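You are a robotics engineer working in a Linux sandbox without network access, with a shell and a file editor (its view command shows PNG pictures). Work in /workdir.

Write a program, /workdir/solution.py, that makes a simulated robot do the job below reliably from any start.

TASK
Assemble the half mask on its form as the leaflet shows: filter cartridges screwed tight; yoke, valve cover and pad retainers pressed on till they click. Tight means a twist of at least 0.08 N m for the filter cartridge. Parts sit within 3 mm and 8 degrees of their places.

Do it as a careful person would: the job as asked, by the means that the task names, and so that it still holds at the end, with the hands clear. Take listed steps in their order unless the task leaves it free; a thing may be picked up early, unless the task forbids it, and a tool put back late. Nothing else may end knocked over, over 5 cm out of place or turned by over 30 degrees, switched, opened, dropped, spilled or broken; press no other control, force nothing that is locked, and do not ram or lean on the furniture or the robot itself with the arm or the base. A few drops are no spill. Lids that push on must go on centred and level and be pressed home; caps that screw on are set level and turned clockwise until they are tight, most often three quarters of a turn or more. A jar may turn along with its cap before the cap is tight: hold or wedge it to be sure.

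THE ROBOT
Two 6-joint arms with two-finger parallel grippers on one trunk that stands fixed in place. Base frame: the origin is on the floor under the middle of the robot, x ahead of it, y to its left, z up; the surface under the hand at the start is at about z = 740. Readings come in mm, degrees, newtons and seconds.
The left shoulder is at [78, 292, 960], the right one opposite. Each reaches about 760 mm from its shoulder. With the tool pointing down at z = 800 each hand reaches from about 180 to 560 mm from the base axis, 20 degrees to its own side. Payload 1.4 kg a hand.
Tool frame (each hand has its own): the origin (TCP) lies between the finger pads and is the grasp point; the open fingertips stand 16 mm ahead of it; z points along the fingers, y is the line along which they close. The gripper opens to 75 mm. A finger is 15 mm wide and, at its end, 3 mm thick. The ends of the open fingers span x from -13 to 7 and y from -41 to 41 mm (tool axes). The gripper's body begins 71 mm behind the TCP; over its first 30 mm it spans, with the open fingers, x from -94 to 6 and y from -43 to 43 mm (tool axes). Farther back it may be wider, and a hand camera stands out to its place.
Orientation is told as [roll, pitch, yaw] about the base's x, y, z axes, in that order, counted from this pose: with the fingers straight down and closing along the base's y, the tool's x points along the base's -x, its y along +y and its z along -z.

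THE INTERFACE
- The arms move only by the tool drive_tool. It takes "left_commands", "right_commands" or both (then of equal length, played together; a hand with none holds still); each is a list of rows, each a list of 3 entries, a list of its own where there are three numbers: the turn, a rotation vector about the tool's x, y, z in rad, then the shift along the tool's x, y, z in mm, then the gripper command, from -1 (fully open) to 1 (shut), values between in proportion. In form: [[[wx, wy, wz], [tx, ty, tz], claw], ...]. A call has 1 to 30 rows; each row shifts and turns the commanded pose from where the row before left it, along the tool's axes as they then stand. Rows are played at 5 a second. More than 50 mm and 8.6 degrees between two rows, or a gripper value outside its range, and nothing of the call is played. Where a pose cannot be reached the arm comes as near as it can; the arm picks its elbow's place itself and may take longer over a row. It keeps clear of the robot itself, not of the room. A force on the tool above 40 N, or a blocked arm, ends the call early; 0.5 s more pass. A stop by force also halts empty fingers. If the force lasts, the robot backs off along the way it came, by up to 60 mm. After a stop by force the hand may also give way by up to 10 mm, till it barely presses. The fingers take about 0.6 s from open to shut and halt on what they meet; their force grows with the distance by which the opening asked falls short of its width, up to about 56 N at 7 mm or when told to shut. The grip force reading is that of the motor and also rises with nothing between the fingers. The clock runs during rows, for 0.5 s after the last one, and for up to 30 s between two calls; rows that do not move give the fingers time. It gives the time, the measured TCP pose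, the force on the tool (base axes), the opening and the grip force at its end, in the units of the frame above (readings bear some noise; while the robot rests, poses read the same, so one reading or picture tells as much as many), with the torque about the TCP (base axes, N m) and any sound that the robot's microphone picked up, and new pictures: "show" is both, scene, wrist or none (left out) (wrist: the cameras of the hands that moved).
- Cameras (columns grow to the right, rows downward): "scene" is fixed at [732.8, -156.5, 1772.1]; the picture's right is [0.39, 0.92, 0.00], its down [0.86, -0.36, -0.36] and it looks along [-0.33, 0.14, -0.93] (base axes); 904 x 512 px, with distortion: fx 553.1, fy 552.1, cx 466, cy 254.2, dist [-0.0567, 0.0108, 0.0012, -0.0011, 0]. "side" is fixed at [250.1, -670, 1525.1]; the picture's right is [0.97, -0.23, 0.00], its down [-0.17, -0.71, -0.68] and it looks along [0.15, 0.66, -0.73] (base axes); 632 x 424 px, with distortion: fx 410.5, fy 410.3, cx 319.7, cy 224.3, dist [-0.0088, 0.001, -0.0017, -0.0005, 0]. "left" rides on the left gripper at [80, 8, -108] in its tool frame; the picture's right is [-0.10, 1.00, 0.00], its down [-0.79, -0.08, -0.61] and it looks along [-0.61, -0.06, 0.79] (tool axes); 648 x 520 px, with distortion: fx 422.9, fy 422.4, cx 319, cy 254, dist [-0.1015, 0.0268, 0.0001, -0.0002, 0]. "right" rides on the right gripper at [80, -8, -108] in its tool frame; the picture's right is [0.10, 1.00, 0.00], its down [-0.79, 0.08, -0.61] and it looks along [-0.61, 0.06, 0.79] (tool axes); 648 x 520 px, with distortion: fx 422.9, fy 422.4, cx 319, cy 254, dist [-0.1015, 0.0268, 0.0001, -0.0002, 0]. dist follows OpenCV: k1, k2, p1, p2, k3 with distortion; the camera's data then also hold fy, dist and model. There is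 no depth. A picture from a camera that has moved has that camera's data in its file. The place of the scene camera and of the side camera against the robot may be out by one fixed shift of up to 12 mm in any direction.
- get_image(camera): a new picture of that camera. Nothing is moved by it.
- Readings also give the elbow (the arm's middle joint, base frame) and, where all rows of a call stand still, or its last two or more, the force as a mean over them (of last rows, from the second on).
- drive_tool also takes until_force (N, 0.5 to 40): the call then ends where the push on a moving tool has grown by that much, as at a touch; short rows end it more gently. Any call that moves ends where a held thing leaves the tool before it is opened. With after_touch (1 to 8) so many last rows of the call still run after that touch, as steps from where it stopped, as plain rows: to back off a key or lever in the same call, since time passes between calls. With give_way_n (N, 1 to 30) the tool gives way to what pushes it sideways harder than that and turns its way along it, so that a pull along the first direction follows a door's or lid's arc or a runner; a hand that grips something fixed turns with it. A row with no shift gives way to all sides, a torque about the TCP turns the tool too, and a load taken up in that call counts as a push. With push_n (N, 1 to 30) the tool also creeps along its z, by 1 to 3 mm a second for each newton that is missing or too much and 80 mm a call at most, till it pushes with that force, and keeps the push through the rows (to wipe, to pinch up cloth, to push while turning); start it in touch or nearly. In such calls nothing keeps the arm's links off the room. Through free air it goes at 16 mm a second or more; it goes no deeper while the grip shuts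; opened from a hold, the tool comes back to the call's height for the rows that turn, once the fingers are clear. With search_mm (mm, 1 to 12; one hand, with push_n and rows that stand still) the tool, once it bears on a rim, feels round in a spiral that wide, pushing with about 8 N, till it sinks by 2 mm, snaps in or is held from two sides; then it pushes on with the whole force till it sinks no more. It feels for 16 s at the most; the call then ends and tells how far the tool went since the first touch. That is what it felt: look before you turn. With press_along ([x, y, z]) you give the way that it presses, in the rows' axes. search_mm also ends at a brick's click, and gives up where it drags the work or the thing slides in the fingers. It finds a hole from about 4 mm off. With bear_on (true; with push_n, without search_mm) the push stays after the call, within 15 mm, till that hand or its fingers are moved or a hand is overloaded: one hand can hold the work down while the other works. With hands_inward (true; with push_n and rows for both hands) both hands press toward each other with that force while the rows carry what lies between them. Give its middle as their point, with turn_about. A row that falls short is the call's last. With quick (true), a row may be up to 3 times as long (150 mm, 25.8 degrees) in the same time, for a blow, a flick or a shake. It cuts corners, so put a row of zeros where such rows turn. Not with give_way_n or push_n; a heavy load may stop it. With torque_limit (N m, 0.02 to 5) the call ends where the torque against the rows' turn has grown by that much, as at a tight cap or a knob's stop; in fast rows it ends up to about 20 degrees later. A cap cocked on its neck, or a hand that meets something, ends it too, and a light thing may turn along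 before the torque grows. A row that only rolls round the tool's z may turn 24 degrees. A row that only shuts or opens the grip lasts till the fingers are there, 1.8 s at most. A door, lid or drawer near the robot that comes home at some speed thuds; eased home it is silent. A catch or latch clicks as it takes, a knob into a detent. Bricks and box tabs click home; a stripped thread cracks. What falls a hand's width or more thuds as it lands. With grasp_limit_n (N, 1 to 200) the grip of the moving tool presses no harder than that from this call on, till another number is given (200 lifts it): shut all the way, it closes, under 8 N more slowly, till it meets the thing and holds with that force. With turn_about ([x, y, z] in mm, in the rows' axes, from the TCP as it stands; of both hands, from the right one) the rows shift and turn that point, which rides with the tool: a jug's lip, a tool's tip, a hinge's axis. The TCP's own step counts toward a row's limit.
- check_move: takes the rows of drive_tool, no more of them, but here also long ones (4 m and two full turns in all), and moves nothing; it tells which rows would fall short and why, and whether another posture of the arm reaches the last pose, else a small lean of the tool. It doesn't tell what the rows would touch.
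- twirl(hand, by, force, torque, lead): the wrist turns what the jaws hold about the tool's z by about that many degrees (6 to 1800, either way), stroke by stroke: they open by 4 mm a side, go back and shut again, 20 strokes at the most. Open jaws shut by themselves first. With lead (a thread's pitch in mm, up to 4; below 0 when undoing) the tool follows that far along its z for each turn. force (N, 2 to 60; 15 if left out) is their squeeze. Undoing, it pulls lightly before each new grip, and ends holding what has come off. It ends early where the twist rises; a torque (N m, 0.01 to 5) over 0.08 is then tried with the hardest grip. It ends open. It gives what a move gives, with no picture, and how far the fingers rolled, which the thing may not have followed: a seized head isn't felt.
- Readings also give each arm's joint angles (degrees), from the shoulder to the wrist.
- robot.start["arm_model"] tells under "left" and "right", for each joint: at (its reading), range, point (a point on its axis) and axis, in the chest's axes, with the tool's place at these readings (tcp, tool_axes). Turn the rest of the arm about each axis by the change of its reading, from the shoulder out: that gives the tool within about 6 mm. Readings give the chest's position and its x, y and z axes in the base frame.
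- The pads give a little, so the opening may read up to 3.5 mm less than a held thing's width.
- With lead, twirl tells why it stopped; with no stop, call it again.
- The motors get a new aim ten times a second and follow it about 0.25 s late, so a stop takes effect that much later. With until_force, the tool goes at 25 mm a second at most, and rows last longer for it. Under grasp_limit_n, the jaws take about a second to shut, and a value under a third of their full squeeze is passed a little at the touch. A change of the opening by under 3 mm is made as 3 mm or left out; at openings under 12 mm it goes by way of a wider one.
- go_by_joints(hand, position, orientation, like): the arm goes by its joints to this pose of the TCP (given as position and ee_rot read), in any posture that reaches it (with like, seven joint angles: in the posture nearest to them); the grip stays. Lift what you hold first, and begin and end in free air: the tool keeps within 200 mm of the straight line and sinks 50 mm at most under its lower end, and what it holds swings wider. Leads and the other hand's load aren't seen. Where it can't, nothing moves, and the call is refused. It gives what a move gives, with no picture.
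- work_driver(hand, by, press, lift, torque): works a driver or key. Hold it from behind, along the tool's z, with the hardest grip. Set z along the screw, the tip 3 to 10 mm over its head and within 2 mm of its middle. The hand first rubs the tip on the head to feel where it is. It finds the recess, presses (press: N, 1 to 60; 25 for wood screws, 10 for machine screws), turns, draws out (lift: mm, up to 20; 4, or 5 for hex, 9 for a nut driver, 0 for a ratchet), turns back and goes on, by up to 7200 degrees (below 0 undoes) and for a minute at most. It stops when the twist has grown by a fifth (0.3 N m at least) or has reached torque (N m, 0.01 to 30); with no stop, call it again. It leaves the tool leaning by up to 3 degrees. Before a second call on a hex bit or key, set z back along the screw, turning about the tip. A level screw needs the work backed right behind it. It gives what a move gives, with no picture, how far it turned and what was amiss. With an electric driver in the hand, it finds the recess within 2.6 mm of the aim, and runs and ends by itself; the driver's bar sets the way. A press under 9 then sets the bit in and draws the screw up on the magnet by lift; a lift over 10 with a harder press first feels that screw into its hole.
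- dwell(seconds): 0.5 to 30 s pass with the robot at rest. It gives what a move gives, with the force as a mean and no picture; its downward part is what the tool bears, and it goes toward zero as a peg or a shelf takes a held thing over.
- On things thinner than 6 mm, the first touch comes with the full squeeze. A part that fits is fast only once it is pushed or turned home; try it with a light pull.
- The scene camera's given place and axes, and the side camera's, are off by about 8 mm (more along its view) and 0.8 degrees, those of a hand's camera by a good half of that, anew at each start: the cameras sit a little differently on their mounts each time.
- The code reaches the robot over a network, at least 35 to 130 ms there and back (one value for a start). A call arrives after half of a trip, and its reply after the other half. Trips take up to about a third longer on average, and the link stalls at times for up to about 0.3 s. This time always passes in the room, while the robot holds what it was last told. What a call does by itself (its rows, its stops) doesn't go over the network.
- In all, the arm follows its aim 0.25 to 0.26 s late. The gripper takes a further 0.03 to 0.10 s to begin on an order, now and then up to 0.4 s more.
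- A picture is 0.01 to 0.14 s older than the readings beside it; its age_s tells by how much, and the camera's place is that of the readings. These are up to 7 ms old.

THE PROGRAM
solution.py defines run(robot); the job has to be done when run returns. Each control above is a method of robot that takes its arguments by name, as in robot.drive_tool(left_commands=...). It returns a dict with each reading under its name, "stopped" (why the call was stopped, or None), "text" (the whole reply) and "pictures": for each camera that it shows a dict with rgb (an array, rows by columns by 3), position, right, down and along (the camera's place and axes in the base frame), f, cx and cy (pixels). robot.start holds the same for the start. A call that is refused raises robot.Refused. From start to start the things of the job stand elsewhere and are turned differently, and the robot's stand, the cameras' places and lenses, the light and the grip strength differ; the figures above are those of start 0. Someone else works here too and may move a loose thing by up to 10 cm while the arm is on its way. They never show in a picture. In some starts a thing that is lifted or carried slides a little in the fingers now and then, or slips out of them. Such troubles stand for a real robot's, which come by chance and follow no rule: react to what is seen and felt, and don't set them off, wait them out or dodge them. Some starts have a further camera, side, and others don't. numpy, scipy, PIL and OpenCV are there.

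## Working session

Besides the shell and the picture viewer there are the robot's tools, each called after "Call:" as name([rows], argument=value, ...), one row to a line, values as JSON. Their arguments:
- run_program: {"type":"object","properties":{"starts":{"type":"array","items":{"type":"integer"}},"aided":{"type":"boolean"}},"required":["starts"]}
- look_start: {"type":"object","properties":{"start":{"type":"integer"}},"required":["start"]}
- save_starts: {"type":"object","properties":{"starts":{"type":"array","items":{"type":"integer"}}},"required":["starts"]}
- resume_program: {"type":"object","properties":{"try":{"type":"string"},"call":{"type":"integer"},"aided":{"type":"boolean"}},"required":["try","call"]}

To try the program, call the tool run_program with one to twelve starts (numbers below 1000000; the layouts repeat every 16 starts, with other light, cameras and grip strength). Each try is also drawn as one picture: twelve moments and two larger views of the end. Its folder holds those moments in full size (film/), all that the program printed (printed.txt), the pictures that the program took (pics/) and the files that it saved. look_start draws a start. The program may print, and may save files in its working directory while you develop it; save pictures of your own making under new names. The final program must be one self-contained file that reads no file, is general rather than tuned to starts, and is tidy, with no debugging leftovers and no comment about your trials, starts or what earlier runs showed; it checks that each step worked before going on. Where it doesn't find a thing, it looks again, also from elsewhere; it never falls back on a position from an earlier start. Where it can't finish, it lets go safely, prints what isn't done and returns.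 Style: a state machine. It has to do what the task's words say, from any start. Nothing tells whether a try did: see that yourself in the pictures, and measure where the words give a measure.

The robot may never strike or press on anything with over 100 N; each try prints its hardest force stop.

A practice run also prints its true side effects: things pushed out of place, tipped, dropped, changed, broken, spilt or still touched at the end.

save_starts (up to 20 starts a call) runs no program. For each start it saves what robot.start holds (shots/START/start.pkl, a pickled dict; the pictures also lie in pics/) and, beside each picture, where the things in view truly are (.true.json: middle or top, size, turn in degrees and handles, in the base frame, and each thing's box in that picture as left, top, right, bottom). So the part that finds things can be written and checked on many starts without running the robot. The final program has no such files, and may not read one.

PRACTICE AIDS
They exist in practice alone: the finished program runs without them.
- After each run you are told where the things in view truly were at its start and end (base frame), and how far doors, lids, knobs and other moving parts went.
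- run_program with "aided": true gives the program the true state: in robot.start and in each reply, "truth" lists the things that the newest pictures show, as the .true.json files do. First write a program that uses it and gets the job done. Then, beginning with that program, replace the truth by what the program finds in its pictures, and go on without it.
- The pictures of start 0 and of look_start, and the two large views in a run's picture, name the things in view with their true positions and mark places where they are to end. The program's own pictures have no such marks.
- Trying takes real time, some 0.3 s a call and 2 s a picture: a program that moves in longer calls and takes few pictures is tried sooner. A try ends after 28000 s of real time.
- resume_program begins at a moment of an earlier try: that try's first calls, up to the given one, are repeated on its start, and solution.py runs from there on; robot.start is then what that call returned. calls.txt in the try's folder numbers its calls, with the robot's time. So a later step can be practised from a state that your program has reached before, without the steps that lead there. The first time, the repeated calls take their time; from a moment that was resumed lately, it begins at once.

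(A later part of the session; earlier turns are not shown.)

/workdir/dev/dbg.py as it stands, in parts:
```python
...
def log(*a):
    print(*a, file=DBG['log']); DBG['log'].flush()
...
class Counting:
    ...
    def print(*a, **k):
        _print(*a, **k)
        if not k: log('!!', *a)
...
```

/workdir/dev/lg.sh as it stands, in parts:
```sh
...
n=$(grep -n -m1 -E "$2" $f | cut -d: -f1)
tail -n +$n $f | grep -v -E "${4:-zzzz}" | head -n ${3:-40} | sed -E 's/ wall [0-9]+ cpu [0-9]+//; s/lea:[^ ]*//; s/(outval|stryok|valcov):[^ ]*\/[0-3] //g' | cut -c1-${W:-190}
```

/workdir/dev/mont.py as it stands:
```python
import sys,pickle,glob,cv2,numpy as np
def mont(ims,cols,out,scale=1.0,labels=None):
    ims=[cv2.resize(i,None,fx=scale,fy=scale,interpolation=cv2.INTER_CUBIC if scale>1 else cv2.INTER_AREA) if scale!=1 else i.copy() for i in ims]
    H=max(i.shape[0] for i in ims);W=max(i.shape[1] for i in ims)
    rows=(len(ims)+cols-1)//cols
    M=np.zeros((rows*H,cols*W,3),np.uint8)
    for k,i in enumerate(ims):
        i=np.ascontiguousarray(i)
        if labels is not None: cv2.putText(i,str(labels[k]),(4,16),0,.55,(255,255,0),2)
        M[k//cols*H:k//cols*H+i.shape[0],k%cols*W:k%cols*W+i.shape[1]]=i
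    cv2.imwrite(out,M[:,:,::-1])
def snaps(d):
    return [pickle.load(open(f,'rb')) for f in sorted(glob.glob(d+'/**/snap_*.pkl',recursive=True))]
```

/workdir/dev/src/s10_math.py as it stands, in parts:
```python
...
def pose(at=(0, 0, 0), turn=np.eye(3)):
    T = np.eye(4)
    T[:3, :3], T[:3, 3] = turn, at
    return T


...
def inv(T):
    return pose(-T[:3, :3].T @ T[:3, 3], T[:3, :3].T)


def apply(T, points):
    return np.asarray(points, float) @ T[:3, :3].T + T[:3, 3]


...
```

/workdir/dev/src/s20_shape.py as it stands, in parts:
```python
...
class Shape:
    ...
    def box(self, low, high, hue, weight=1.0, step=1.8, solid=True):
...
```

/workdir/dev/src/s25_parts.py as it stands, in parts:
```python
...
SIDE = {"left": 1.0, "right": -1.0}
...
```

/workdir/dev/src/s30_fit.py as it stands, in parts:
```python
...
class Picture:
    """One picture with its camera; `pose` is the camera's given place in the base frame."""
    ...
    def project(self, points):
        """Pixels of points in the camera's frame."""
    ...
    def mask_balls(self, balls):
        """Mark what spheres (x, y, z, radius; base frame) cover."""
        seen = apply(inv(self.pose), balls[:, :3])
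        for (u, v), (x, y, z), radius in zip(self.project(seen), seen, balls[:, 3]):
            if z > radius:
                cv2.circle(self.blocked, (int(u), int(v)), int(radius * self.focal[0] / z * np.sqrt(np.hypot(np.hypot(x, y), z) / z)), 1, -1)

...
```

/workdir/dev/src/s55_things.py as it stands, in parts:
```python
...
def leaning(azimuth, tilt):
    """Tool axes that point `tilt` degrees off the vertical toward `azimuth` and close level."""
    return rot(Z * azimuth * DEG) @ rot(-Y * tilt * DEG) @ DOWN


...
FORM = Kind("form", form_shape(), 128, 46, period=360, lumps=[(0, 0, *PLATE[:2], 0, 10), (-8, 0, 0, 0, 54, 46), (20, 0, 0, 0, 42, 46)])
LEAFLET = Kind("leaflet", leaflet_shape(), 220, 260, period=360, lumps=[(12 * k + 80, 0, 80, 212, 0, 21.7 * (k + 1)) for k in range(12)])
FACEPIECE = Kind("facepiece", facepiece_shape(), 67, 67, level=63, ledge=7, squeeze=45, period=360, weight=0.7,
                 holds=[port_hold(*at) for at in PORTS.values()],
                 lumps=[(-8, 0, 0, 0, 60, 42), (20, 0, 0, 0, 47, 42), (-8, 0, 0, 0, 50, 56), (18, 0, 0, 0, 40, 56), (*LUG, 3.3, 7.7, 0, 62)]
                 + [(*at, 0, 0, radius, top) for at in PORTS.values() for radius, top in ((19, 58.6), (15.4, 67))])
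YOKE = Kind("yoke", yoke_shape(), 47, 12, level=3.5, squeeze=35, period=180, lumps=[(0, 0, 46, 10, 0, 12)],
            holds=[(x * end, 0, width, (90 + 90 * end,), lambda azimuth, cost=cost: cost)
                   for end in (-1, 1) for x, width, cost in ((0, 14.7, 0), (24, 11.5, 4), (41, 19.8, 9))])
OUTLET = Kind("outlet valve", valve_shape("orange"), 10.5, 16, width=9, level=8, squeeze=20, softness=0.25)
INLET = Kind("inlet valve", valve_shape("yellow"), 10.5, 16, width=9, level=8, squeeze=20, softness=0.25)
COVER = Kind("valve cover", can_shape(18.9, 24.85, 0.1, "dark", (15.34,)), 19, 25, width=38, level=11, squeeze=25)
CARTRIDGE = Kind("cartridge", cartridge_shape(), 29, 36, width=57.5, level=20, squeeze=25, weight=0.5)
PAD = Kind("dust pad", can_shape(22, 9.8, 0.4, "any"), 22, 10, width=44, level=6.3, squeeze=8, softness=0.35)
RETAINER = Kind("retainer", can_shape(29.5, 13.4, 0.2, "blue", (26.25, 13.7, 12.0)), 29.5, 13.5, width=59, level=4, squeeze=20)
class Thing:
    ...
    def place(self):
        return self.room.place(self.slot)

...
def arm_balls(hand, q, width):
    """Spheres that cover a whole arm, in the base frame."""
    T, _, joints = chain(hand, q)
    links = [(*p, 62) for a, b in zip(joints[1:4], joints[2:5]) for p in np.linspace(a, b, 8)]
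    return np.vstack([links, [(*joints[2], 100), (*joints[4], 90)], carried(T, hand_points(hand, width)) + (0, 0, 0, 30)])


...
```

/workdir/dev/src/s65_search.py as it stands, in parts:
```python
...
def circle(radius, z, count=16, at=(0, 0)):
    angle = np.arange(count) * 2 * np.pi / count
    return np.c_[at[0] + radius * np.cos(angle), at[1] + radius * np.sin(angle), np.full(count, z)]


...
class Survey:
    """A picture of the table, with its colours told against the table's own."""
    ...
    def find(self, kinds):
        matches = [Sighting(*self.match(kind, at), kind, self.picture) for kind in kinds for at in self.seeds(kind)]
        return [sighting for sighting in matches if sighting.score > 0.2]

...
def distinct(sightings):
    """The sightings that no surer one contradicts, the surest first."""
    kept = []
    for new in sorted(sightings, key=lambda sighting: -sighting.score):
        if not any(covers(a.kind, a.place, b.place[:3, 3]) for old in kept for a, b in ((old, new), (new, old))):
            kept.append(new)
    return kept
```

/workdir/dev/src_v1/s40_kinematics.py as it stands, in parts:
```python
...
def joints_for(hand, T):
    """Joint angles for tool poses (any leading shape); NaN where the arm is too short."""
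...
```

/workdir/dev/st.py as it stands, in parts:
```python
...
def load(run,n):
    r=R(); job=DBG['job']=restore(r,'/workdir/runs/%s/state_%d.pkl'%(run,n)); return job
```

View /workdir/runs/048_start9/film.png

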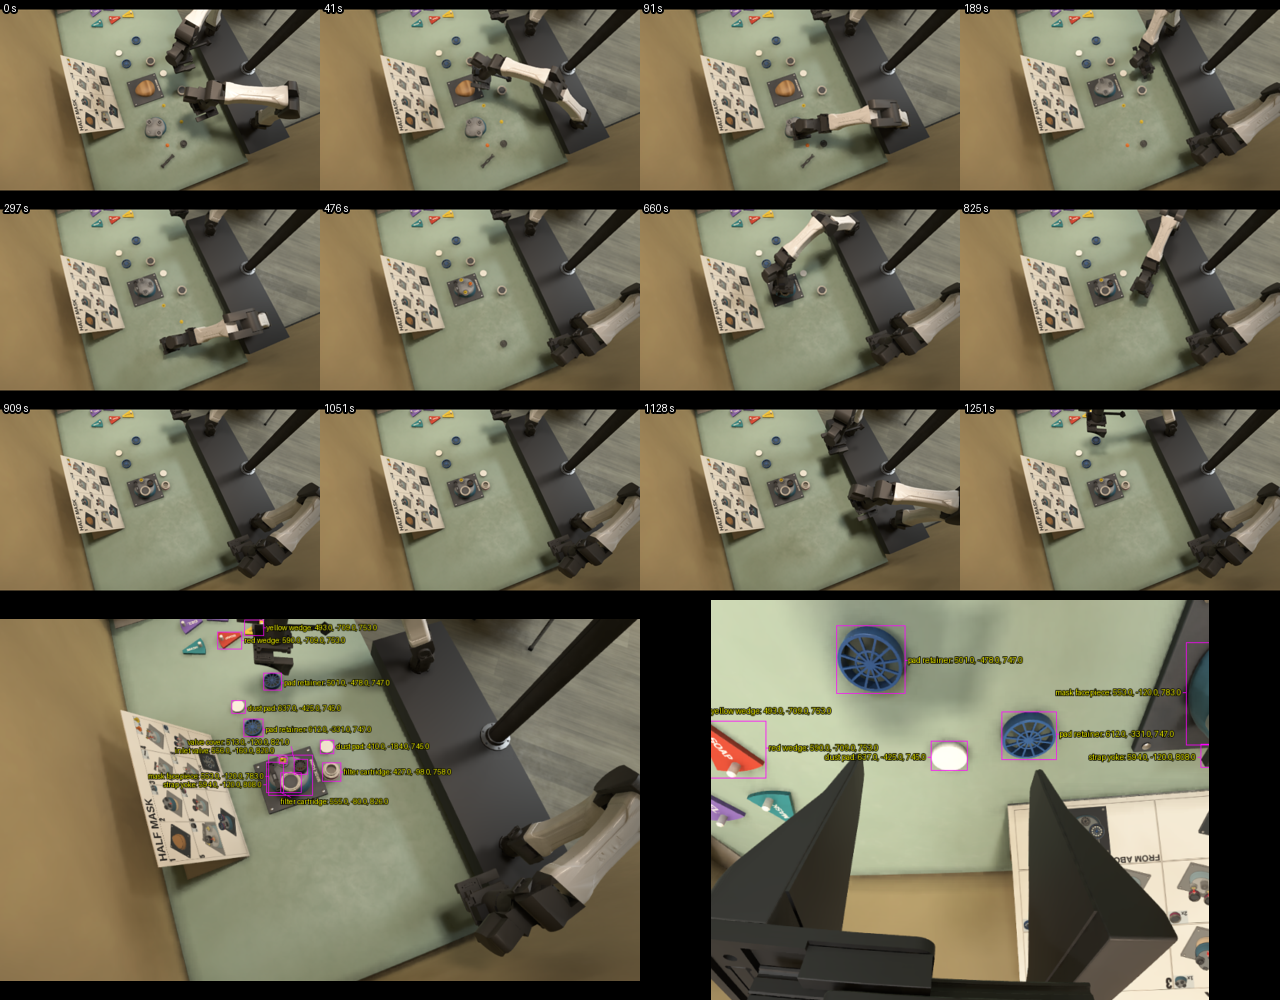

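```bash
cd /workdir/runs; python - <<'E'
import re,glob
import numpy as np
for f in sorted(glob.glob('04[5678]_*/log.txt')):
    st=None; out=[]
    for l in open(f):
        if l.startswith('=='): st=l.split()[7] if len(l.split())>7 else ''; first=True
        m=re.search(r'load (.*?) (OK|FAIL) .*moved \[(.*?)\] \[(.*?)\]',l)
        if m:
            d=np.array(m[3].split(),float); a=np.array(m[4].split(),float)
            if first and st in('OFFER','STAGE') and (np.linalg.norm(d)>1.8 or np.linalg.norm(a)>4 or m[2]=='FAIL'): out.append('%s %s %s %s %s'%(st[:2],m[1][:6],m[2][0],d,a))
            first=False
        if 'STOPPED' in l and 'left the tool' in l: out.append('LEFT@'+st)
    print(f[:11],out)
E
grep -B12 -A3 -m1 'STOPPED.*left the tool' 046_start3/log.txt | cut -c1-160
```

```text
045_start0/ ['OF cartri O [-2.4 -0.2  1.6] [ 0.3 -6.  -0.2]']
045_start2/ []
045_start3/ ['LEFT@OFFER']
045_start5/ []
045_start6/ ['OF dust p O [-0.1  0.  -0.1] [ 0.1 -4.9 -0.1]']
045_start7/ []
046_start0/ []
046_start2/ []
046_start3/ ['OF retain O [ 2.1 -0.1  3.7] [ 0.2 -0.9 -0.1]']
046_start5/ []
046_start6/ ['LEFT@OFFER']
046_start7/ ['LEFT@OFFER']
047_start1/ []
047_start14 []
047_start15 ['OF facepi O [-2.1 -0.5  1.9] [-0.4 -3.4 -1.5]', 'ST cartri F [0. 0. 0.] [0. 0. 0.]']
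047_start3/ []
047_start4/ []
047_start8/ []
048_start1/ []
048_start10 []
048_start11 []
048_start12 []
048_start13 []
048_start15 []
048_start4/ []
048_start9/ ['LEFT@OFFER']
```

```bash
cd /workdir/runs; for r in 045_start3 046_start6 046_start7; do echo $r; grep -B3 -A4 -m1 'STOPPED.*left the tool' $r/log.txt | sed -E 's/ wall [0-9]+ cpu [0-9]+//; s/lea:[^ ]*//' | cut -c1-150; done; grep -h -E 'load .* moved' 04[5678]*/log.txt | awk '{print}' | python -c "
import sys,re,numpy as np
D=[];
for l in sys.stdin:
    m=re.search(r'load (.*?) (OK|FAIL) .*moved \[(.*?)\] \[(.*?)\]',l)
    d=np.array(m[3].split(),float); a=np.array(m[4].split(),float)
    if np.linalg.norm(d)>3.5 or np.linalg.norm(a)>7: print(l.strip()[:130])
" | head -30
```

```text
045_start3
    v119 see cartridge OK s 0.81 n 364 sur 1.4 at [380.3 -28.8 738.5] 0.0 drift [0.8 0.1 0.2]
    v120 load cartridge OK s 0.83 n 333 sur 1.7 moved [-1.2  0.1 -0.3] [ 0.1  0.2 -0.1] w 56.8
== c554 t848 OFFER cartridge right | masfac:554,-121,783/-90/0 inlval:555,-161,820/76/0 inlval:555,-81,820/-124/0 outval:513,-121,820/118/0 valcov:514
  t=850 c555 STOPPED stopped in row 5 (right hand): the held thing left the tool; the commanded pose is now the measured one
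  t=850 c555 reply {'stopped in row 5 (right hand)': 'the held thing left the tool; the commanded pose is now the measured one'}
!! OFFER: the cartridge slipped out of the fingers
== c555 t850 RECOVER cartridge right | masfac:554,-121,783/-90/0 inlval:555,-161,820/76/0 inlval:555,-81,820/-124/0 outval:513,-121,820/118/0 valcov:5
== c558 t856 SURVEY cartridge right | masfac:554,-121,783/-90/0 inlval:555,-161,820/76/0 inlval:555,-81,820/-124/0 outval:513,-121,820/118/0 valcov:51
046_start6
    v108 see cartridge OK s 0.84 n 231 sur 0.9 at [560.8 -73.2 808.5] 0.0 drift [-0.4  1.2  1. ]
    v108 load dust pad OK s 0.77 n 72 sur 1.6 moved [-0.2  0.   0.2] [-0.   0.9 -0. ] w 35.1
   sight [ 0.96  0.66 -0.35] [ -0.3   0.6 -14.9]
  t=922 c617 STOPPED stopped in row 3 (right hand): the held thing left the tool; the commanded pose is now the measured one
  t=922 c617 reply {'stopped in row 3 (right hand)': 'the held thing left the tool; the commanded pose is now the measured one'}
      grip [37.3] moved [-0.3  0.9  0.5]
      grip [59.] moved [3.7 0.3 5.3]
== c621 t930 INSPECT dust pad right | masfac:554,-120,783/-91/0 inlval:557,-81,820/101/0 inlval:556,-160,820/-79/0 outval:514,-119,820/103/0 duspad:55
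046_start7
    v128 see cartridge OK s 0.76 n 199 sur 0.9 at [ 552.9 -216.8  810.4] 0.0 drift [0.3 1.2 3.1]
    v128 load dust pad OK s 0.80 n 75 sur 2.1 moved [-0.2  0.1  0.2] [0.  0.6 0. ] w 33.4
   sight [ 0.59 -0.21  0.  ] [ 0.   0.4 39.9]
  t=1096 c640 STOPPED stopped in row 3 (right hand): the held thing left the tool; the commanded pose is now the measured one
  t=1096 c640 reply {'stopped in row 3 (right hand)': 'the held thing left the tool; the commanded pose is now the measured one'}
      grip [56.4] moved [ 1.1  0.1 -0.6]
== c644 t1104 INSPECT dust pad right | masfac:554,-170,783/-91/0 inlval:556,-211,820/-113/0 inlval:557,-130,820/-107/0 outval:515,-170,820/-127/0 dusp
    v129 see cartridge OK s 0.65 n 238 sur 1.1 at [ 552.9 -216.8  810.4] 0.0 drift [0.5 1.  2.4]
v141 load cartridge OK s 0.69 n 344 sur 2.3 moved [ 1.1 -0.7 -4.1] [ 1.1  4.3 -0.8] w 56.9
v142 load cartridge OK s 0.65 n 300 sur 2.3 moved [7.  1.  8.7] [ 1.8  4.7 -1.4] w 56.2
v153 load dust pad OK s 0.95 n 76 sur 1.8 moved [-3.6  0.  -0.6] [-0.4  0.   0.2] w 34.4
v150 load retainer OK s 0.83 n 282 sur 2.2 moved [ 2.1 -0.1  3.7] [ 0.2 -0.9 -0.1] w 57.4
v070 load valve cover OK s 0.95 n 59 sur 2.5 moved [-4.1  0.2 -2.7] [-0.3 -0.6  0.4] w 36.0
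v063 load inlet valve OK s 0.87 n 29 sur 5.0 moved [-3.1 -0.1 -1.7] [ 0.3 -0.8 -0.4] w 6.6
v122 load dust pad OK s 0.90 n 82 sur 1.9 moved [ 1.1 -0.2 -1.9] [ 0.4  7.6 -0.2] w 33.8
v102 load valve cover OK s 0.96 n 59 sur 2.7 moved [-3.7  0.  -3.9] [ 0.1 -0.7 -0.1] w 36.0
v048 load inlet valve OK s 0.86 n 38 sur 2.0 moved [-3.1 -0.1 -2.6] [ 0.4 -0.8 -0.3] w 6.5
v085 load cartridge OK s 0.85 n 333 sur 2.4 moved [2.2 0.1 4.2] [-0.1 -0.4  0.1] w 56.9
```

```bash
cd /workdir/dev; n=$(grep -n 'met the retainer badly' /workdir/runs/048_start4/log.txt | cut -d: -f1); sed -n "$((n-22)),$((n+3))p" /workdir/runs/048_start4/log.txt | sed -E 's/ wall [0-9]+ cpu [0-9]+//; s/\|.*//' | cut -c1-170; cat vv.py
```

```text
    v137 see cartridge OK s 0.91 n 113 sur 0.2 at [550.3  13.  808.7] 0.0 drift [-0.1  0.1  0. ]
      settle 1 [-0.2 -0.5 -1.1]
      work 3 [ 0.5 -0.3 -6. ] F [3.3, -2.2, 6.5] T [-0.04, 0.01, -0.01] az -30 None
      work 3 [  0.8  -0.4 -10. ] F [-3.7, 1.4, 8.6] T [0.02, -0.01, 0.01] az -30 None
      work 3 [  1.   -0.6 -13. ] F [-8.8, 5.8, 10.5] T [-0.03, -0.07, 0.0] az -30 None
      work 3 [  1.2  -0.7 -16. ] F [0.6, -0.1, 13.8] T [0.02, -0.01, 0.02] az -30 None
  t=1233 c777 reply {'heard': 'snap'}
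      work 3 [  1.4  -0.8 -19. ] F [-0.4, 0.3, 16.9] T [0.0, -0.01, -0.01] az -30 None
      work 7 [ 0. -0. -0.] F [-7.0, 3.4, -1.2] T [-0.02, -0.07, 0.04] az -30 None
    v138 see cartridge OK s 0.91 n 106 sur 0.4 at [550.3  13.  808.7] 0.0 drift [ 0.1 -0.6  0.6]
    v138 see retainer OK s 0.87 n 306 sur 0.8 at [550.   13.4 840.2] 0.0 drift [ 0.  -0.4  0.6]
   measure retainer [-0.15  0.16 -0.22]
== c780 t1238 CHOOSE retainer left 
  plan retainer [ 767.73 -319.16] 12.5 right tilt 52.5 w 59 spot [355. -60.]
== c781 t1245 FETCH retainer right 
    v139 see retainer OK s 0.88 n 290 sur 0.8 at [ 765.7 -316.6  740. ] 0.0 drift [ 0.4 -0.4  1. ]
      settle 1 [1.3 0.6 2.2]
    v140 see retainer OK s 0.83 n 311 sur 1.8 at [ 765.  -316.2  740. ] 0.0 drift [ 1.2 -0.5  2.3]
      settle 1 [-0.1 -0.9  0.8]
    v141 see retainer OK s 0.81 n 254 sur 1.8 at [ 765.  -316.2  740. ] 0.0 drift [1.3 1.  2.3]
      relax [] moved [-0.3 -0.2 -1.6]
      grip [0] moved [ 0.9 -0.5  1.3]
!! FETCH: the fingers met the retainer badly, at 0 mm
== c795 t1271 RECOVER retainer right 
      grip [12.] moved [-0.2  0.  -1.7]
== c797 t1276 SURVEY retainer right 
import sys,cv2,numpy as np,glob
from mont import mont
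# vv.py run n1 n2 ... [crop x0,y0,x1,y1] [cols]
run=glob.glob('/workdir/runs/%s*'%sys.argv[1])[0]; a=sys.argv[2:]; crop=None; cols=2; sc=None
for x in list(a):
    if ',' in x: crop=list(map(int,x.split(','))); a.remove(x)
    elif x.startswith('c'): cols=int(x[1:]); a.remove(x)
    elif x.startswith('s'): sc=float(x[1:]); a.remove(x)
ims=[cv2.imread(run+'/v%03d.jpg'%int(n))[:,:,::-1] for n in a]
if crop: ims=[i[crop[1]:crop[3],crop[0]:crop[2]] for i in ims]
cols=min(cols,len(ims))
mont(ims,cols,'/tmp/v.png',sc or min(1.0,1400/cols/ims[0].shape[1]),a)
```

```bash
cd /workdir/dev; python vv.py 048_start4 141 200,100,1100,700 s0.9
```

```text
(no output)
```

View /tmp/v.png

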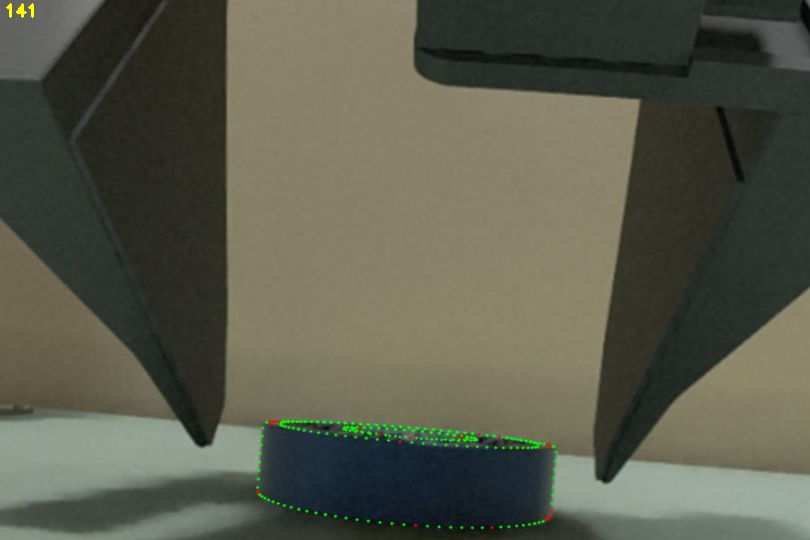

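```bash
cd /workdir/dev; cat src/s40_kinematics.py | sed -n 1,60p; cat st.py; ls /workdir/runs/048_start4/state_7[78]*
```

```text
# ---------------------------------------------------------------- arm geometry

LIMITS = np.array([[-148, 173], [-88, 118], [31, 175], [-88, 88], [2, 178], [-118, 118]], float)
STIFFNESS = np.array([80.0, 80, 80, 10, 10, 10])  # N m / rad
UPPER_ARM, FOREARM, ELBOW_OFFSET, WRIST, HAND, TCP_OFFSET = 264.0, 245.0, 60.0, 73.9, 166.4, 44.0


def waist(hand):
    return np.array([60.0, 300.0 * SIDE[hand], 960.0])


def chain(hand, q):
    """Tool pose at joint angles q (degrees), with each joint's axis and a point on it."""
    s, (a, b, c, d, e, f) = SIDE[hand], np.multiply(q, DEG)
    out, normal = np.array([np.cos(a), -s * np.sin(a), 0]), np.array([s * np.sin(a), np.cos(a), 0])

    def link(angle):
        return out * np.sin(angle) + Z * np.cos(angle)

    shoulder = waist(hand) + 20 * out
    elbow = shoulder + UPPER_ARM * link(b)
    wrist = elbow + FOREARM * link(b + c) + ELBOW_OFFSET * link(b + c - np.pi / 2)
    ahead, back = link(b + c + d), link(b + c + d + np.pi / 2)
    palm = wrist + WRIST * ahead
    z = ahead * np.sin(e) - s * normal * np.cos(e)
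    x = back * np.cos(f) - s * np.cross(z, back) * np.sin(f)
    T = pose(palm + HAND * z + TCP_OFFSET * x, np.c_[x, np.cross(z, x), z])
    return T, np.array([-s * Z, normal, normal, normal, -s * back, -s * z]), np.array([waist(hand), shoulder, elbow, wrist, palm, palm])


def joints_for(hand, T):
    """Joint angles for tool poses (any leading shape); NaN where the arm is too short."""
    s, x, z = SIDE[hand], T[..., :3, 0], T[..., :3, 2]
    palm = T[..., :3, 3] - TCP_OFFSET * x - HAND * z - waist(hand)
    bearing = np.arctan2(palm[..., 1], palm[..., 0])
    out = np.stack([np.cos(bearing), np.sin(bearing), 0 * bearing], -1)
    tilt = np.arctan2((z * out).sum(-1), -z[..., 2])
    sideways = np.arcsin(np.clip(z[..., 1] * out[..., 0] - z[..., 0] * out[..., 1], -1, 1))
    r, h = np.hypot(palm[..., 0], palm[..., 1]) - WRIST * np.sin(tilt) - 20, palm[..., 2] + WRIST * np.cos(tilt)
    lower = np.hypot(FOREARM, ELBOW_OFFSET)
    cosine = (r * r + h * h - UPPER_ARM ** 2 - lower ** 2) / (2 * UPPER_ARM * lower)
    bend = np.where(cosine < 1, np.arccos(np.clip(cosine, -1, 1)), np.nan)
    shoulder = np.arctan2(r, h) - np.arctan2(lower * np.sin(bend), UPPER_ARM + lower * np.cos(bend))
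    elbow = bend + np.arctan2(ELBOW_OFFSET, FOREARM)
    back = -out * np.cos(tilt)[..., None] - Z * np.sin(tilt)[..., None]
    roll = np.arctan2((np.cross(back, x) * z).sum(-1), (back * x).sum(-1))
    return np.stack([-s * bearing, shoulder, elbow, np.pi - tilt - shoulder - elbow, np.pi / 2 + s * sideways, -s * roll], -1) / DEG


def slack(q):
    """Degrees to the nearest joint limit; negative where a pose is out of reach."""
    return np.nan_to_num(np.minimum(q - LIMITS[:, 0], LIMITS[:, 1] - q), nan=-99).min(-1)
# offline state loader: from st import *; job = load('043_start7', 74)
import glob,pickle,os,sys
os.makedirs('/tmp/st',exist_ok=True); _cwd=os.getcwd(); os.chdir('/tmp/st')
exec(''.join(open(f).read() for f in sorted(glob.glob('/workdir/dev/src/s*.py'))+['/workdir/dev/dbg.py']))
os.chdir(_cwd)
class R:
    start=None; Refused=RuntimeError
def load(run,n):
    r=R(); job=DBG['job']=restore(r,'/workdir/runs/%s/state_%d.pkl'%(run,n)); return job
/workdir/runs/048_start4/state_780.pkl
/workdir/runs/048_start4/state_781.pkl
```

```bash
cd /workdir/dev; cat off.py | head -40; cat pl.py; ls; cat src/s30_fit.py
```

```text
# offline replay of a saved view: from off import *; b,a,v = view('038_start1', 0)
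import glob,pickle,json,sys,os,time,cv2,numpy as np
exec(''.join(open(f).read() for f in sorted(glob.glob('/workdir/dev/src/s*.py'))))
np.set_printoptions(suppress=True, precision=2, linewidth=220)
KINDS={k.name:k for k in list(globals().values()) if isinstance(k,Kind)}
class R:
    start=pickle.load(open('/workdir/shots/0/start.pkl','rb')); Refused=RuntimeError
def view(run,n):
    d=pickle.load(open('/workdir/runs/%s/v%03d.pkl'%(run,n),'rb'))
    f=[p for p in sorted(glob.glob('/workdir/runs/%s/pics/*.png'%run),key=lambda p:int(os.path.basename(p).split('_')[0])) if ('left' in p or 'right' in p) and '/000_' not in p][n]
    data=dict(d['data'],rgb=cv2.imread(f)[:,:,::-1]); job=Job(R); b=job.bench
    b.room.state,b.room.cover=d['room'][0].copy(),d['room'][1].astype(float)
    for t,(_,st) in zip(b.things,d['things']): t.state=st
    a=b.arms[d['hand']]; a.eye=d['eye']; v=Picture(data); v.hand=d['hand']; read=v.pose@inv(d.get('mount',a.mount)); v.q=joints_for(v.hand,read); v.mask_hand(a.eye,d['width'])
    a.readings.update({v.hand+'_position':read[:3,3],v.hand+'_ee_rot':Rotation.from_matrix(read[:3,:3]@DOWN.T).as_euler('xyz',degrees=True),v.hand+'_grip_width':d['width']})
    a.drift=d['tool']@inv(a.tool); a.in_hand,a.gripped=d['in_hand'],d['gripped']
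    if d['load']:
        a.load=b.all(KINDS[d['load']],'held')[0]; a.shapes=[a.load.kind.shape.squashed(a.in_hand[1,:3],s) for s in np.arange(1,.999-a.load.kind.softness,-.025)]
    v.truth=d['truth']; v.job=job
    return b,a,v
def show(v,fits,crop=None,z=2):
    im=cv2.resize((255*(v.rgb/255).clip(0,1)**.7).astype(np.uint8),None,fx=z,fy=z,interpolation=cv2.INTER_CUBIC)
    for f in fits:
        if f and f.count:
            for q,h in zip(f.outline.pixels,f.hits): cv2.circle(im,tuple(np.rint(((q+.5)*z-.5)*4).astype(int)),4,(0,255,0) if h>.5 else (255,0,0),-1,cv2.LINE_AA,2)
    im=im[::-1,::-1]
    return im if crop is None else im[crop[1]*z//2:crop[3]*z//2,crop[0]*z//2:crop[2]*z//2]
# offline planning over layouts, with things at their true places: python pl.py [starts]
from st import *
import json
NAMES={'mask facepiece':FACEPIECE,'inlet valve':INLET,'outlet valve':OUTLET,'dust pad':PAD,'valve cover':COVER,'strap yoke':YOKE,'filter cartridge':CARTRIDGE,'pad retainer':RETAINER}
def layout(n):
    r=R(); r.start=pickle.load(open('/workdir/shots/%d/start.pkl'%n,'rb')); job=DBG['job']=Job(r); b=job.bench
    b.room.state[:12]=0
    s=b.read_table(b.scene(r.start)); found=distinct(s.find([FORM,LEAFLET]))
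    P={f.kind:f.place for f in found[::-1]}
    if len(P)<2: print('   (guessed)',[k.name for k in P])
    y=next(iter(P.values()))[1,3] if P else -120
    for k,x in ((FORM,555),(LEAFLET,705)): b.all(k)[0].stands(P.get(k,upright((x,y,740))),1,state='fixed')
    seen=[]
    for f in sorted(glob.glob('/workdir/shots/%d/pics/*.true.json'%n)):
        d=json.load(open(f)); d=d if isinstance(d,list) else next(v for v in d.values() if isinstance(v,list))
        for t in d:
            if t['name'] in NAMES and (t['name'],t['centre']) not in seen:
                seen.append((t['name'],t['centre'])); k=NAMES[t['name']]
                b.all(k,'missing')[0].stands(upright((*t['centre'][:2],740),t['yaw']+90*(k is FACEPIECE)),1)
    b.clutter=s.clutter([t for t in b.things if t.standing])
    return job
if __name__=='__main__':
  for n in map(int,sys.argv[1:] or range(16)):
    job=layout(n); b=job.bench; out=[]; t0=time.time()
    for seat in job.seats:
        plans=[(plan_carry(b,t,seat),t) for t in b.all(seat.kind,'loose')]
        if not plans: out.append('%s unseen'%seat.kind.name); seat.part=b.all(seat.kind,'missing')[0]; seat.part.stands(seat.place,1,state='fixed'); continue
        c,t=max(plans,key=lambda p:p[0].score); p=t.place[:3,3]; d=min(np.hypot(*(p-waist(h))[:2]) for h in SIDE)
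        if c.score<-90:
            try: a,T_,sh=plan_drag(b,t); out.append('DRAG %s q%s %s'%(a.hand,joints_for(a.hand,T_).round(),sh.round()))
            except Trouble as e: out.append(str(e))
        if c.score<11 or c.spot is not None: out.append('%s(%d,%d/%d r%d) %.0f%s'%(seat.kind.name[:8],*p[:2],yaw_of(t.place),d,c.score,'' if c.score<-90 else ' t%d%s'%(seat.kind.tilts[c.grip],' stage' if c.spot is not None else '')))
        seat.part=t; t.stands(seat.place,1,state='fixed')
    print(n,'form %d,%d'%tuple(job.bench.all(FORM)[0].place[:2,3]),'|',' | '.join(out),'| %.0fs'%(time.time()-t0),flush=True)
P.json
aik.py
arg.txt
bak
base.py
build.sh
cal2.py
cal3.py
calib.py
cfg.py
d1.py
d2.py
d3.py
dbg.py
dbg_v1.py
dv.py
dv2.py
e1.py
e2.py
e3.py
e4.py
e5.py
hand.pkl
kin.py
lg.sh
mont.py
mot0.py
mot1.py
off.py
p1.py
pl.py
sag.pkl
shapes_dev.py
src
src_v1
st.py
sub.py
t1.py
t10.py
t11.py
t12.py
t13.py
t14.py
t2.py
t3.py
t4.py
t5.py
t6.py
t7.py
t8.py
t9.py
tr.py
vv.py
x0.py
x1.py
x10.py
x11.py
x12.py
x13.py
x14.py
x15.py
x16.py
x2.py
x3.py
x4.py
x5.py
x6.py
x7.py
x8.py
x9.py
xlib.py

# ---------------------------------------------------------------- pictures and model fitting

class Picture:
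    """One picture with its camera; `pose` is the camera's given place in the base frame."""

    def __init__(self, data):
        self.rgb = cv2.GaussianBlur(data["rgb"].astype(np.float32), (0, 0), 0.6)
        self.focal = np.array([data["f"], data.get("fy", data["f"])], float)
        self.centre = np.array([data["cx"], data["cy"]], float)
        self.dist = np.array(data.get("dist", np.zeros(5)), float)
        self.pose = pose(data["position"], nearest_rotation(np.array([data["right"], data["down"], data["along"]], float).T))
        self.size = np.array(self.rgb.shape[1::-1])
        self.blocked = np.zeros(self.rgb.shape[:2], np.uint8)
        self.tool = None

    def project(self, points):
        """Pixels of points in the camera's frame."""
        k1, k2, p1, p2, k3 = self.dist
        x, y = (np.clip(points[..., i] / np.maximum(points[..., 2], 1.0), -3, 3) for i in (0, 1))
        r2 = x * x + y * y
        bend = np.minimum(r2, 1.5)
        radial = 1 + bend * (k1 + bend * (k2 + bend * k3))
        u = x * radial + 2 * p1 * x * y + p2 * (r2 + 2 * x * x)
        v = y * radial + 2 * p2 * x * y + p1 * (r2 + 2 * y * y)
        return np.stack([u, v], -1) * self.focal + self.centre

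    def rays(self, pixels):
        matrix = np.array([[self.focal[0], 0, self.centre[0]], [0, self.focal[1], self.centre[1]], [0, 0, 1]])
        flat = cv2.undistortPoints(np.array(pixels, float).reshape(-1, 1, 2), matrix, self.dist)[:, 0]
        return np.c_[flat, np.ones(len(flat))]

    def sample(self, pixels, image=None):
        pixels = pixels.astype(np.float32)
        return cv2.remap(self.rgb if image is None else image, pixels[..., 0], pixels[..., 1],
                         cv2.INTER_LINEAR, borderMode=cv2.BORDER_REPLICATE)

    def mask_hand(self, eye, width):
        """Mark what the hand covers; `eye` is the camera's pose in the tool frame."""
        self.tool, patches = eye, [[(6.5, y, z) for y, z in ((-75, -62), (75, -62), (75, -105), (-75, -105))]]
        for side in (-1, 1):
            corners = finger_corners(width, side)
            patches += [corners[[0, 1, 2, 3, 4, 8]], corners[4:], corners[:8]]
        for corners in patches:
            border = np.concatenate([np.linspace(a, b, 8) for a, b in zip(corners, np.roll(corners, -1, 0))])
            cv2.fillPoly(self.blocked, [np.rint(self.project(apply(inv(eye), border))).astype(np.int32)], 1)
        self.blocked = cv2.dilate(self.blocked, np.ones((7, 7), np.uint8))

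    def mask_balls(self, balls):
        """Mark what spheres (x, y, z, radius; base frame) cover."""
        seen = apply(inv(self.pose), balls[:, :3])
        for (u, v), (x, y, z), radius in zip(self.project(seen), seen, balls[:, 3]):
            if z > radius:
                cv2.circle(self.blocked, (int(u), int(v)), int(radius * self.focal[0] / z * np.sqrt(np.hypot(np.hypot(x, y), z) / z)), 1, -1)

    def shows(self, points):
        """Which points (camera frame) lie in the picture and are not behind the hand."""
        pixels = self.project(points)
        inside = ((pixels > 3) & (pixels < self.size - 4)).all(-1) & (points[..., 2] > 20)
        u, v = np.moveaxis(np.clip(pixels, 0, self.size - 1).astype(int), -1, 0)
        in_front = self.tool is not None and apply(self.tool, points)[..., 0] > TIP[0] + 3
        return inside & ((self.blocked[v, u] == 0) | in_front)


class Outline:
    """The edge points of a shape at pose T (camera frame) that a picture should show."""

    def __init__(self, picture, shape, T, hiders=(), most=900):
        points, normals, hues, weights = shape.seen_from(inv(T)[:3, 3])
        seen = apply(T, points)
        pixels = picture.project(seen)
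        keep = picture.shows(seen)
        for other, place in hiders:
            back = inv(place)
            keep[keep] = ~other.hides(apply(back, seen[keep]), back[:3, 3], np.arange(1.0, 150, 2.0))
        keep = np.flatnonzero(keep)
        keep = keep[np.linspace(0, len(keep) - 1, min(most, len(keep))).astype(int)]
        self.points, self.pixels, self.hues, self.weights = (v[keep] for v in (points, pixels, hues, weights))
        seen, normals = seen[keep], normals[keep] @ T[:3, :3].T
        along = unit(picture.project(seen + 0.1 * unit(np.cross(normals, seen))) - self.pixels)
        across = along[:, ::-1] * (1, -1)
        self.across = across * np.sign((across * (picture.project(seen + 0.1 * normals) - self.pixels)).sum(1))[:, None]
        self.along = along


def contrast(slope, level, hues):
    """Edge strength (about 0 to 1) from colour slopes across an edge and the local brightness."""
    weights = HUE_WEIGHTS[hues].reshape((len(hues),) + (1,) * (slope.ndim - 2) + (3,))
    plain = 0.5 * np.sqrt((slope ** 2).mean(-1))
    strength = np.where(weights.any(-1), (slope * weights).sum(-1), plain)
    return strength, np.clip(np.tanh(strength / (0.06 * (level + 25))), 0, 1)


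def edge_candidates(picture, outline, reach, count=4):
    """For each outline point the best few edges across it: offsets (px) and strengths."""
    steps = np.arange(-reach - 1, reach + 1.01, 0.5)
    line = outline.pixels[:, None] + outline.across[:, None] * steps[:, None]
    colour = sum(picture.sample(line + outline.along[:, None] * t) for t in (-1.3, 0, 1.3)) / 3
    level = ndimage.uniform_filter1d(colour.mean(-1), 9, axis=1)[:, 1:-1]
    raw, strength = contrast(colour[:, 2:] - colour[:, :-2], level, outline.hues)
    before, here, after = raw[:, :-2], raw[:, 1:-1], raw[:, 2:]
    strength = strength[:, 1:-1] * ((here > before) & (here >= after))
    offsets = steps[2:-2] + 0.25 * (after - before) / np.maximum(2 * here - before - after, 1e-3) * (strength > 0)
    best = np.argsort(-strength * np.exp(-0.5 * (offsets / reach) ** 2), axis=1)[:, :count]
    return np.take_along_axis(offsets, best, 1), np.take_along_axis(strength, best, 1)


def best_shift(picture, outline, reach):
    """The picture shift (px) that lays an outline best on the edges, and its score."""
    stride = 2 if reach > 12 else 1
    smooth = cv2.GaussianBlur(picture.rgb, (0, 0), 0.6 * stride)
    slopes = np.dstack([cv2.Sobel(smooth, cv2.CV_32F, *d, scale=1 / 8) for d in ((1, 0), (0, 1))] + [smooth.mean(-1)])
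    slopes[picture.blocked > 0, :6] = 0
    grid = np.arange(-reach, reach + 1, stride)
    shifts = np.stack(np.meshgrid(grid, grid), -1).reshape(-1, 2)
    pick = np.linspace(0, len(outline.pixels) - 1, min(260, len(outline.pixels))).astype(int)
    u, v = np.moveaxis(np.clip(np.rint(outline.pixels[pick, None]).astype(int) + shifts, 0, picture.size - 1), -1, 0)
    local, across = slopes[v, u], outline.across[pick, None, :].astype(np.float32)
    slope = local[..., :3] * across[..., :1] + local[..., 3:6] * across[..., 1:]
    sideways = np.abs(local[..., :3] * across[..., 1:] - local[..., 3:6] * across[..., :1]).mean(-1)
    straight = 1 / (1 + (2 * sideways / (np.abs(slope).mean(-1) + 0.5)) ** 2)
    weights = outline.weights[pick] * np.where(outline.hues[pick] > 0, 1.0, 0.5)
    scores = weights @ (contrast(slope, local[..., 6], outline.hues[pick])[1] * straight) / weights.sum()
    scores *= 1 - 0.1 * (shifts ** 2).sum(1) / reach ** 2
    return shifts[scores.argmax()], scores.max()


def spread(T, shift=(0, 0, 0), turn=(0, 0, 0), camera_shift=0.0, camera_turn=0.0):
    """Covariance of a pose T (camera frame): its own play (mm, degrees, own axes) and the camera's."""
    own = np.kron(np.eye(2), T[:3, :3]) * np.r_[np.multiply(turn, np.ones(3)) * DEG, np.multiply(shift, np.ones(3))]
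    camera = np.block([[np.eye(3) * camera_turn * DEG, np.zeros((3, 3))],
                       [-skew(T[:3, 3]) * camera_turn * DEG, np.eye(3) * camera_shift]])
    return own @ own.T + camera @ camera.T + np.diag([1e-8] * 3 + [1e-4] * 3)


def difference(T, T0):
    return np.r_[rotvec(T[:3, :3] @ T0[:3, :3].T), T[:3, 3] - T0[:3, 3]]


def stepped(T, step):
    return pose(T[:3, 3] + step[3:], rot(step[:3]) @ T[:3, :3])


def pixel_jacobian(picture, T, points):
    seen = apply(T, points)
    flat = np.stack([picture.project(seen + 0.05 * e) - picture.project(seen - 0.05 * e) for e in np.eye(3)], -1) * 10
    return np.concatenate([np.cross((seen - T[:3, 3])[:, None], flat), flat], -1)


class Fit:
    """A shape laid on a picture: pose T in the camera's frame, its covariance, and how well it fits."""

    def __init__(self, picture, shape, guess, covariance, search=0, hiders=(), start=None, reaches=(7, 4, 3)):
        self.T, self.covariance, self.score, self.count = guess if start is None else start, covariance, 0.0, 0
        prior = np.linalg.inv(covariance)
        if search:
            outline = Outline(picture, shape, self.T, hiders)
            if len(outline.points) < 12:
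                return
            shift, _ = best_shift(picture, outline, search)
            J = pixel_jacobian(picture, self.T, outline.points).reshape(-1, 6)
            weight = 2.0 / len(outline.points)
            self.T = stepped(self.T, np.linalg.solve(weight * J.T @ J + prior, weight * J.T @ np.tile(shift, len(J) // 2)))
        for reach in reaches:
            outline = Outline(picture, shape, self.T, hiders)
            if len(outline.points) < 12:
                self.score = 0.0
                return
            offsets, strengths = edge_candidates(picture, outline, reach)
            J = (pixel_jacobian(picture, self.T, outline.points) * outline.across[..., None]).sum(1)
            error, step = difference(self.T, guess), np.zeros(6)
            for width in np.geomspace(reach * 0.45, max(0.6, reach * 0.2), 7):
                miss = offsets - (J @ step)[:, None]
                belief = strengths ** 2 * np.exp(-0.5 * (miss / width) ** 2)
                belief /= belief.sum(1, keepdims=True) + 0.06
                weight = outline.weights * belief.sum(1) / (6 * width ** 2)
                pull = outline.weights * (belief * miss).sum(1) / (6 * width ** 2)
                information = (J.T * weight) @ J + prior
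                step += np.linalg.solve(information, J.T @ pull - prior @ (error + step))
            self.T = stepped(self.T, step)
        miss = offsets - (J @ step)[:, None]
        self.hits = (np.minimum(strengths * 2.5, 1) * np.exp(-0.5 * (miss / 0.9) ** 2)).max(1)
        self.outline, self.count = outline, len(self.hits)
        self.score = float(np.average(self.hits, weights=outline.weights))
        self.covariance = np.linalg.inv(information)
        self.surprise = float(np.sqrt((error + step) @ prior @ (error + step)))
```

```bash
cd /workdir/dev; ls /workdir/runs/048_start11 | grep -v -E '^v[0-9]|^state' ; cat /workdir/runs/048_start11/pics/004_scene.json | head -c 600; echo; cat > sv.py <<'E'
# survey replay: scene picture of a run with the arms parked
from st import *
import json
def scene(run,n,aside=390,ext=None):
    f='/workdir/runs/%s/pics/%03d_scene'%(run,n); d=json.load(open(f+'.json')); d['rgb']=cv2.imread(f+'.png')[:,:,::-1]
    p=Picture(d)
    for h in SIDE:
        T=pose((225,min(aside,(ext or {}).get(h,999)-125)*SIDE[h],960),leaning(0,5)); p.mask_balls(arm_balls(h,joints_for(h,T),75))
    return p
def marks(p,S,box=None,z=2):
    im=(255*(p.rgb/255).clip(0,1)**.7).astype(np.uint8); im[p.blocked>0]=im[p.blocked>0]*(1,.8,.8)
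    im=cv2.resize(im,None,fx=z,fy=z,interpolation=cv2.INTER_CUBIC)
    for s in S:
        u=(p.project(apply(inv(p.pose),s.place[:3,3]))*z).astype(int); cv2.putText(im,'%s %.2f'%(s.kind.name[:4],s.score),tuple(u+(8,-8)),0,.45,(255,0,0),1,cv2.LINE_AA); cv2.circle(im,tuple(u),2,(255,0,0),-1)
    return im if box is None else im[box[1]*z:box[3]*z,box[0]*z:box[2]*z]
if __name__=='__main__':
    from mont import mont
    ims=[]
    for n,a in ((4,390),(8,170)):
        p=scene('048_start11',n,a); S=distinct(Survey(p,740).find([FORM, LEAFLET, FACEPIECE, YOKE, OUTLET, INLET, COVER,CARTRIDGE, PAD, RETAINER]))
        print([(s.kind.name[:6],round(float(s.score),2),*s.place[:2,3].round().astype(int).tolist()) for s in S]); ims.append(marks(p,S,(150,60,500,360)))
    mont(ims,2,'/tmp/v.png',1.0,['4','8'])
E
python sv.py
```

```text
calls.txt
film
film.png
jumps.txt
log.txt
pics
printed.txt
solution.py
{"position": [57.9, -408.5, 2189.3], "right": [0.46, -0.8879, 0.0], "down": [-0.8266, -0.4283, -0.3652], "along": [0.3242, 0.168, -0.9309], "f": 669.5, "cx": 466.0, "cy": 254.2, "fy": 668.3, "dist": [-0.0567, 0.0108, 0.0012, -0.0011, 0], "model": "radial", "age_s": 0.064}
[('dust p', 0.9, 708, -514), ('cartri', 0.82, 395, -583), ('cartri', 0.79, 545, -489), ('form', 0.76, 584, -166), ('outlet', 0.74, 505, -25), ('retain', 0.7, 575, -338), ('inlet ', 0.66, 495, 202), ('inlet ', 0.66, 662, 56), ('facepi', 0.65, 730, 183), ('leafle', 0.6, 778, -234), ('leafle', 0.6, 778, -230), ('leafle', 0.6, 779, -232), ('valve ', 0.59, 400, -90), ('retain', 0.51, 430, -276), ('yoke', 0.43, 457, -440), ('dust p', 0.42, 405, -487), ('yoke', 0.38, 462, 78), ('leafle', 0.26, 808, 21), ('leafle', 0.25, 742, -355), ('valve ', 0.22, 786, -322), ('yoke', 0.21, 816, -307), ('inlet ', 0.2, 551, -759)]
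[('dust p', 0.93, 404, -486), ('dust p', 0.91, 708, -514), ('cartri', 0.81, 395, -583), ('cartri', 0.8, 545, -489), ('outlet', 0.73, 505, -25), ('retain', 0.73, 574, -337), ('form', 0.73, 583, -166), ('inlet ', 0.68, 495, 202), ('facepi', 0.66, 729, 183), ('inlet ', 0.65, 662, 56), ('retain', 0.6, 429, -277), ('leafle', 0.59, 776, -232), ('leafle', 0.58, 778, -233), ('leafle', 0.52, 777, -244), ('valve ', 0.43, 439, 297), ('yoke', 0.38, 458, 78), ('yoke', 0.32, 464, -12), ('leafle', 0.27, 726, -323), ('leafle', 0.26, 801, 15), ('valve ', 0.22, 785, -347), ('yoke', 0.22, 814, -306)]
```

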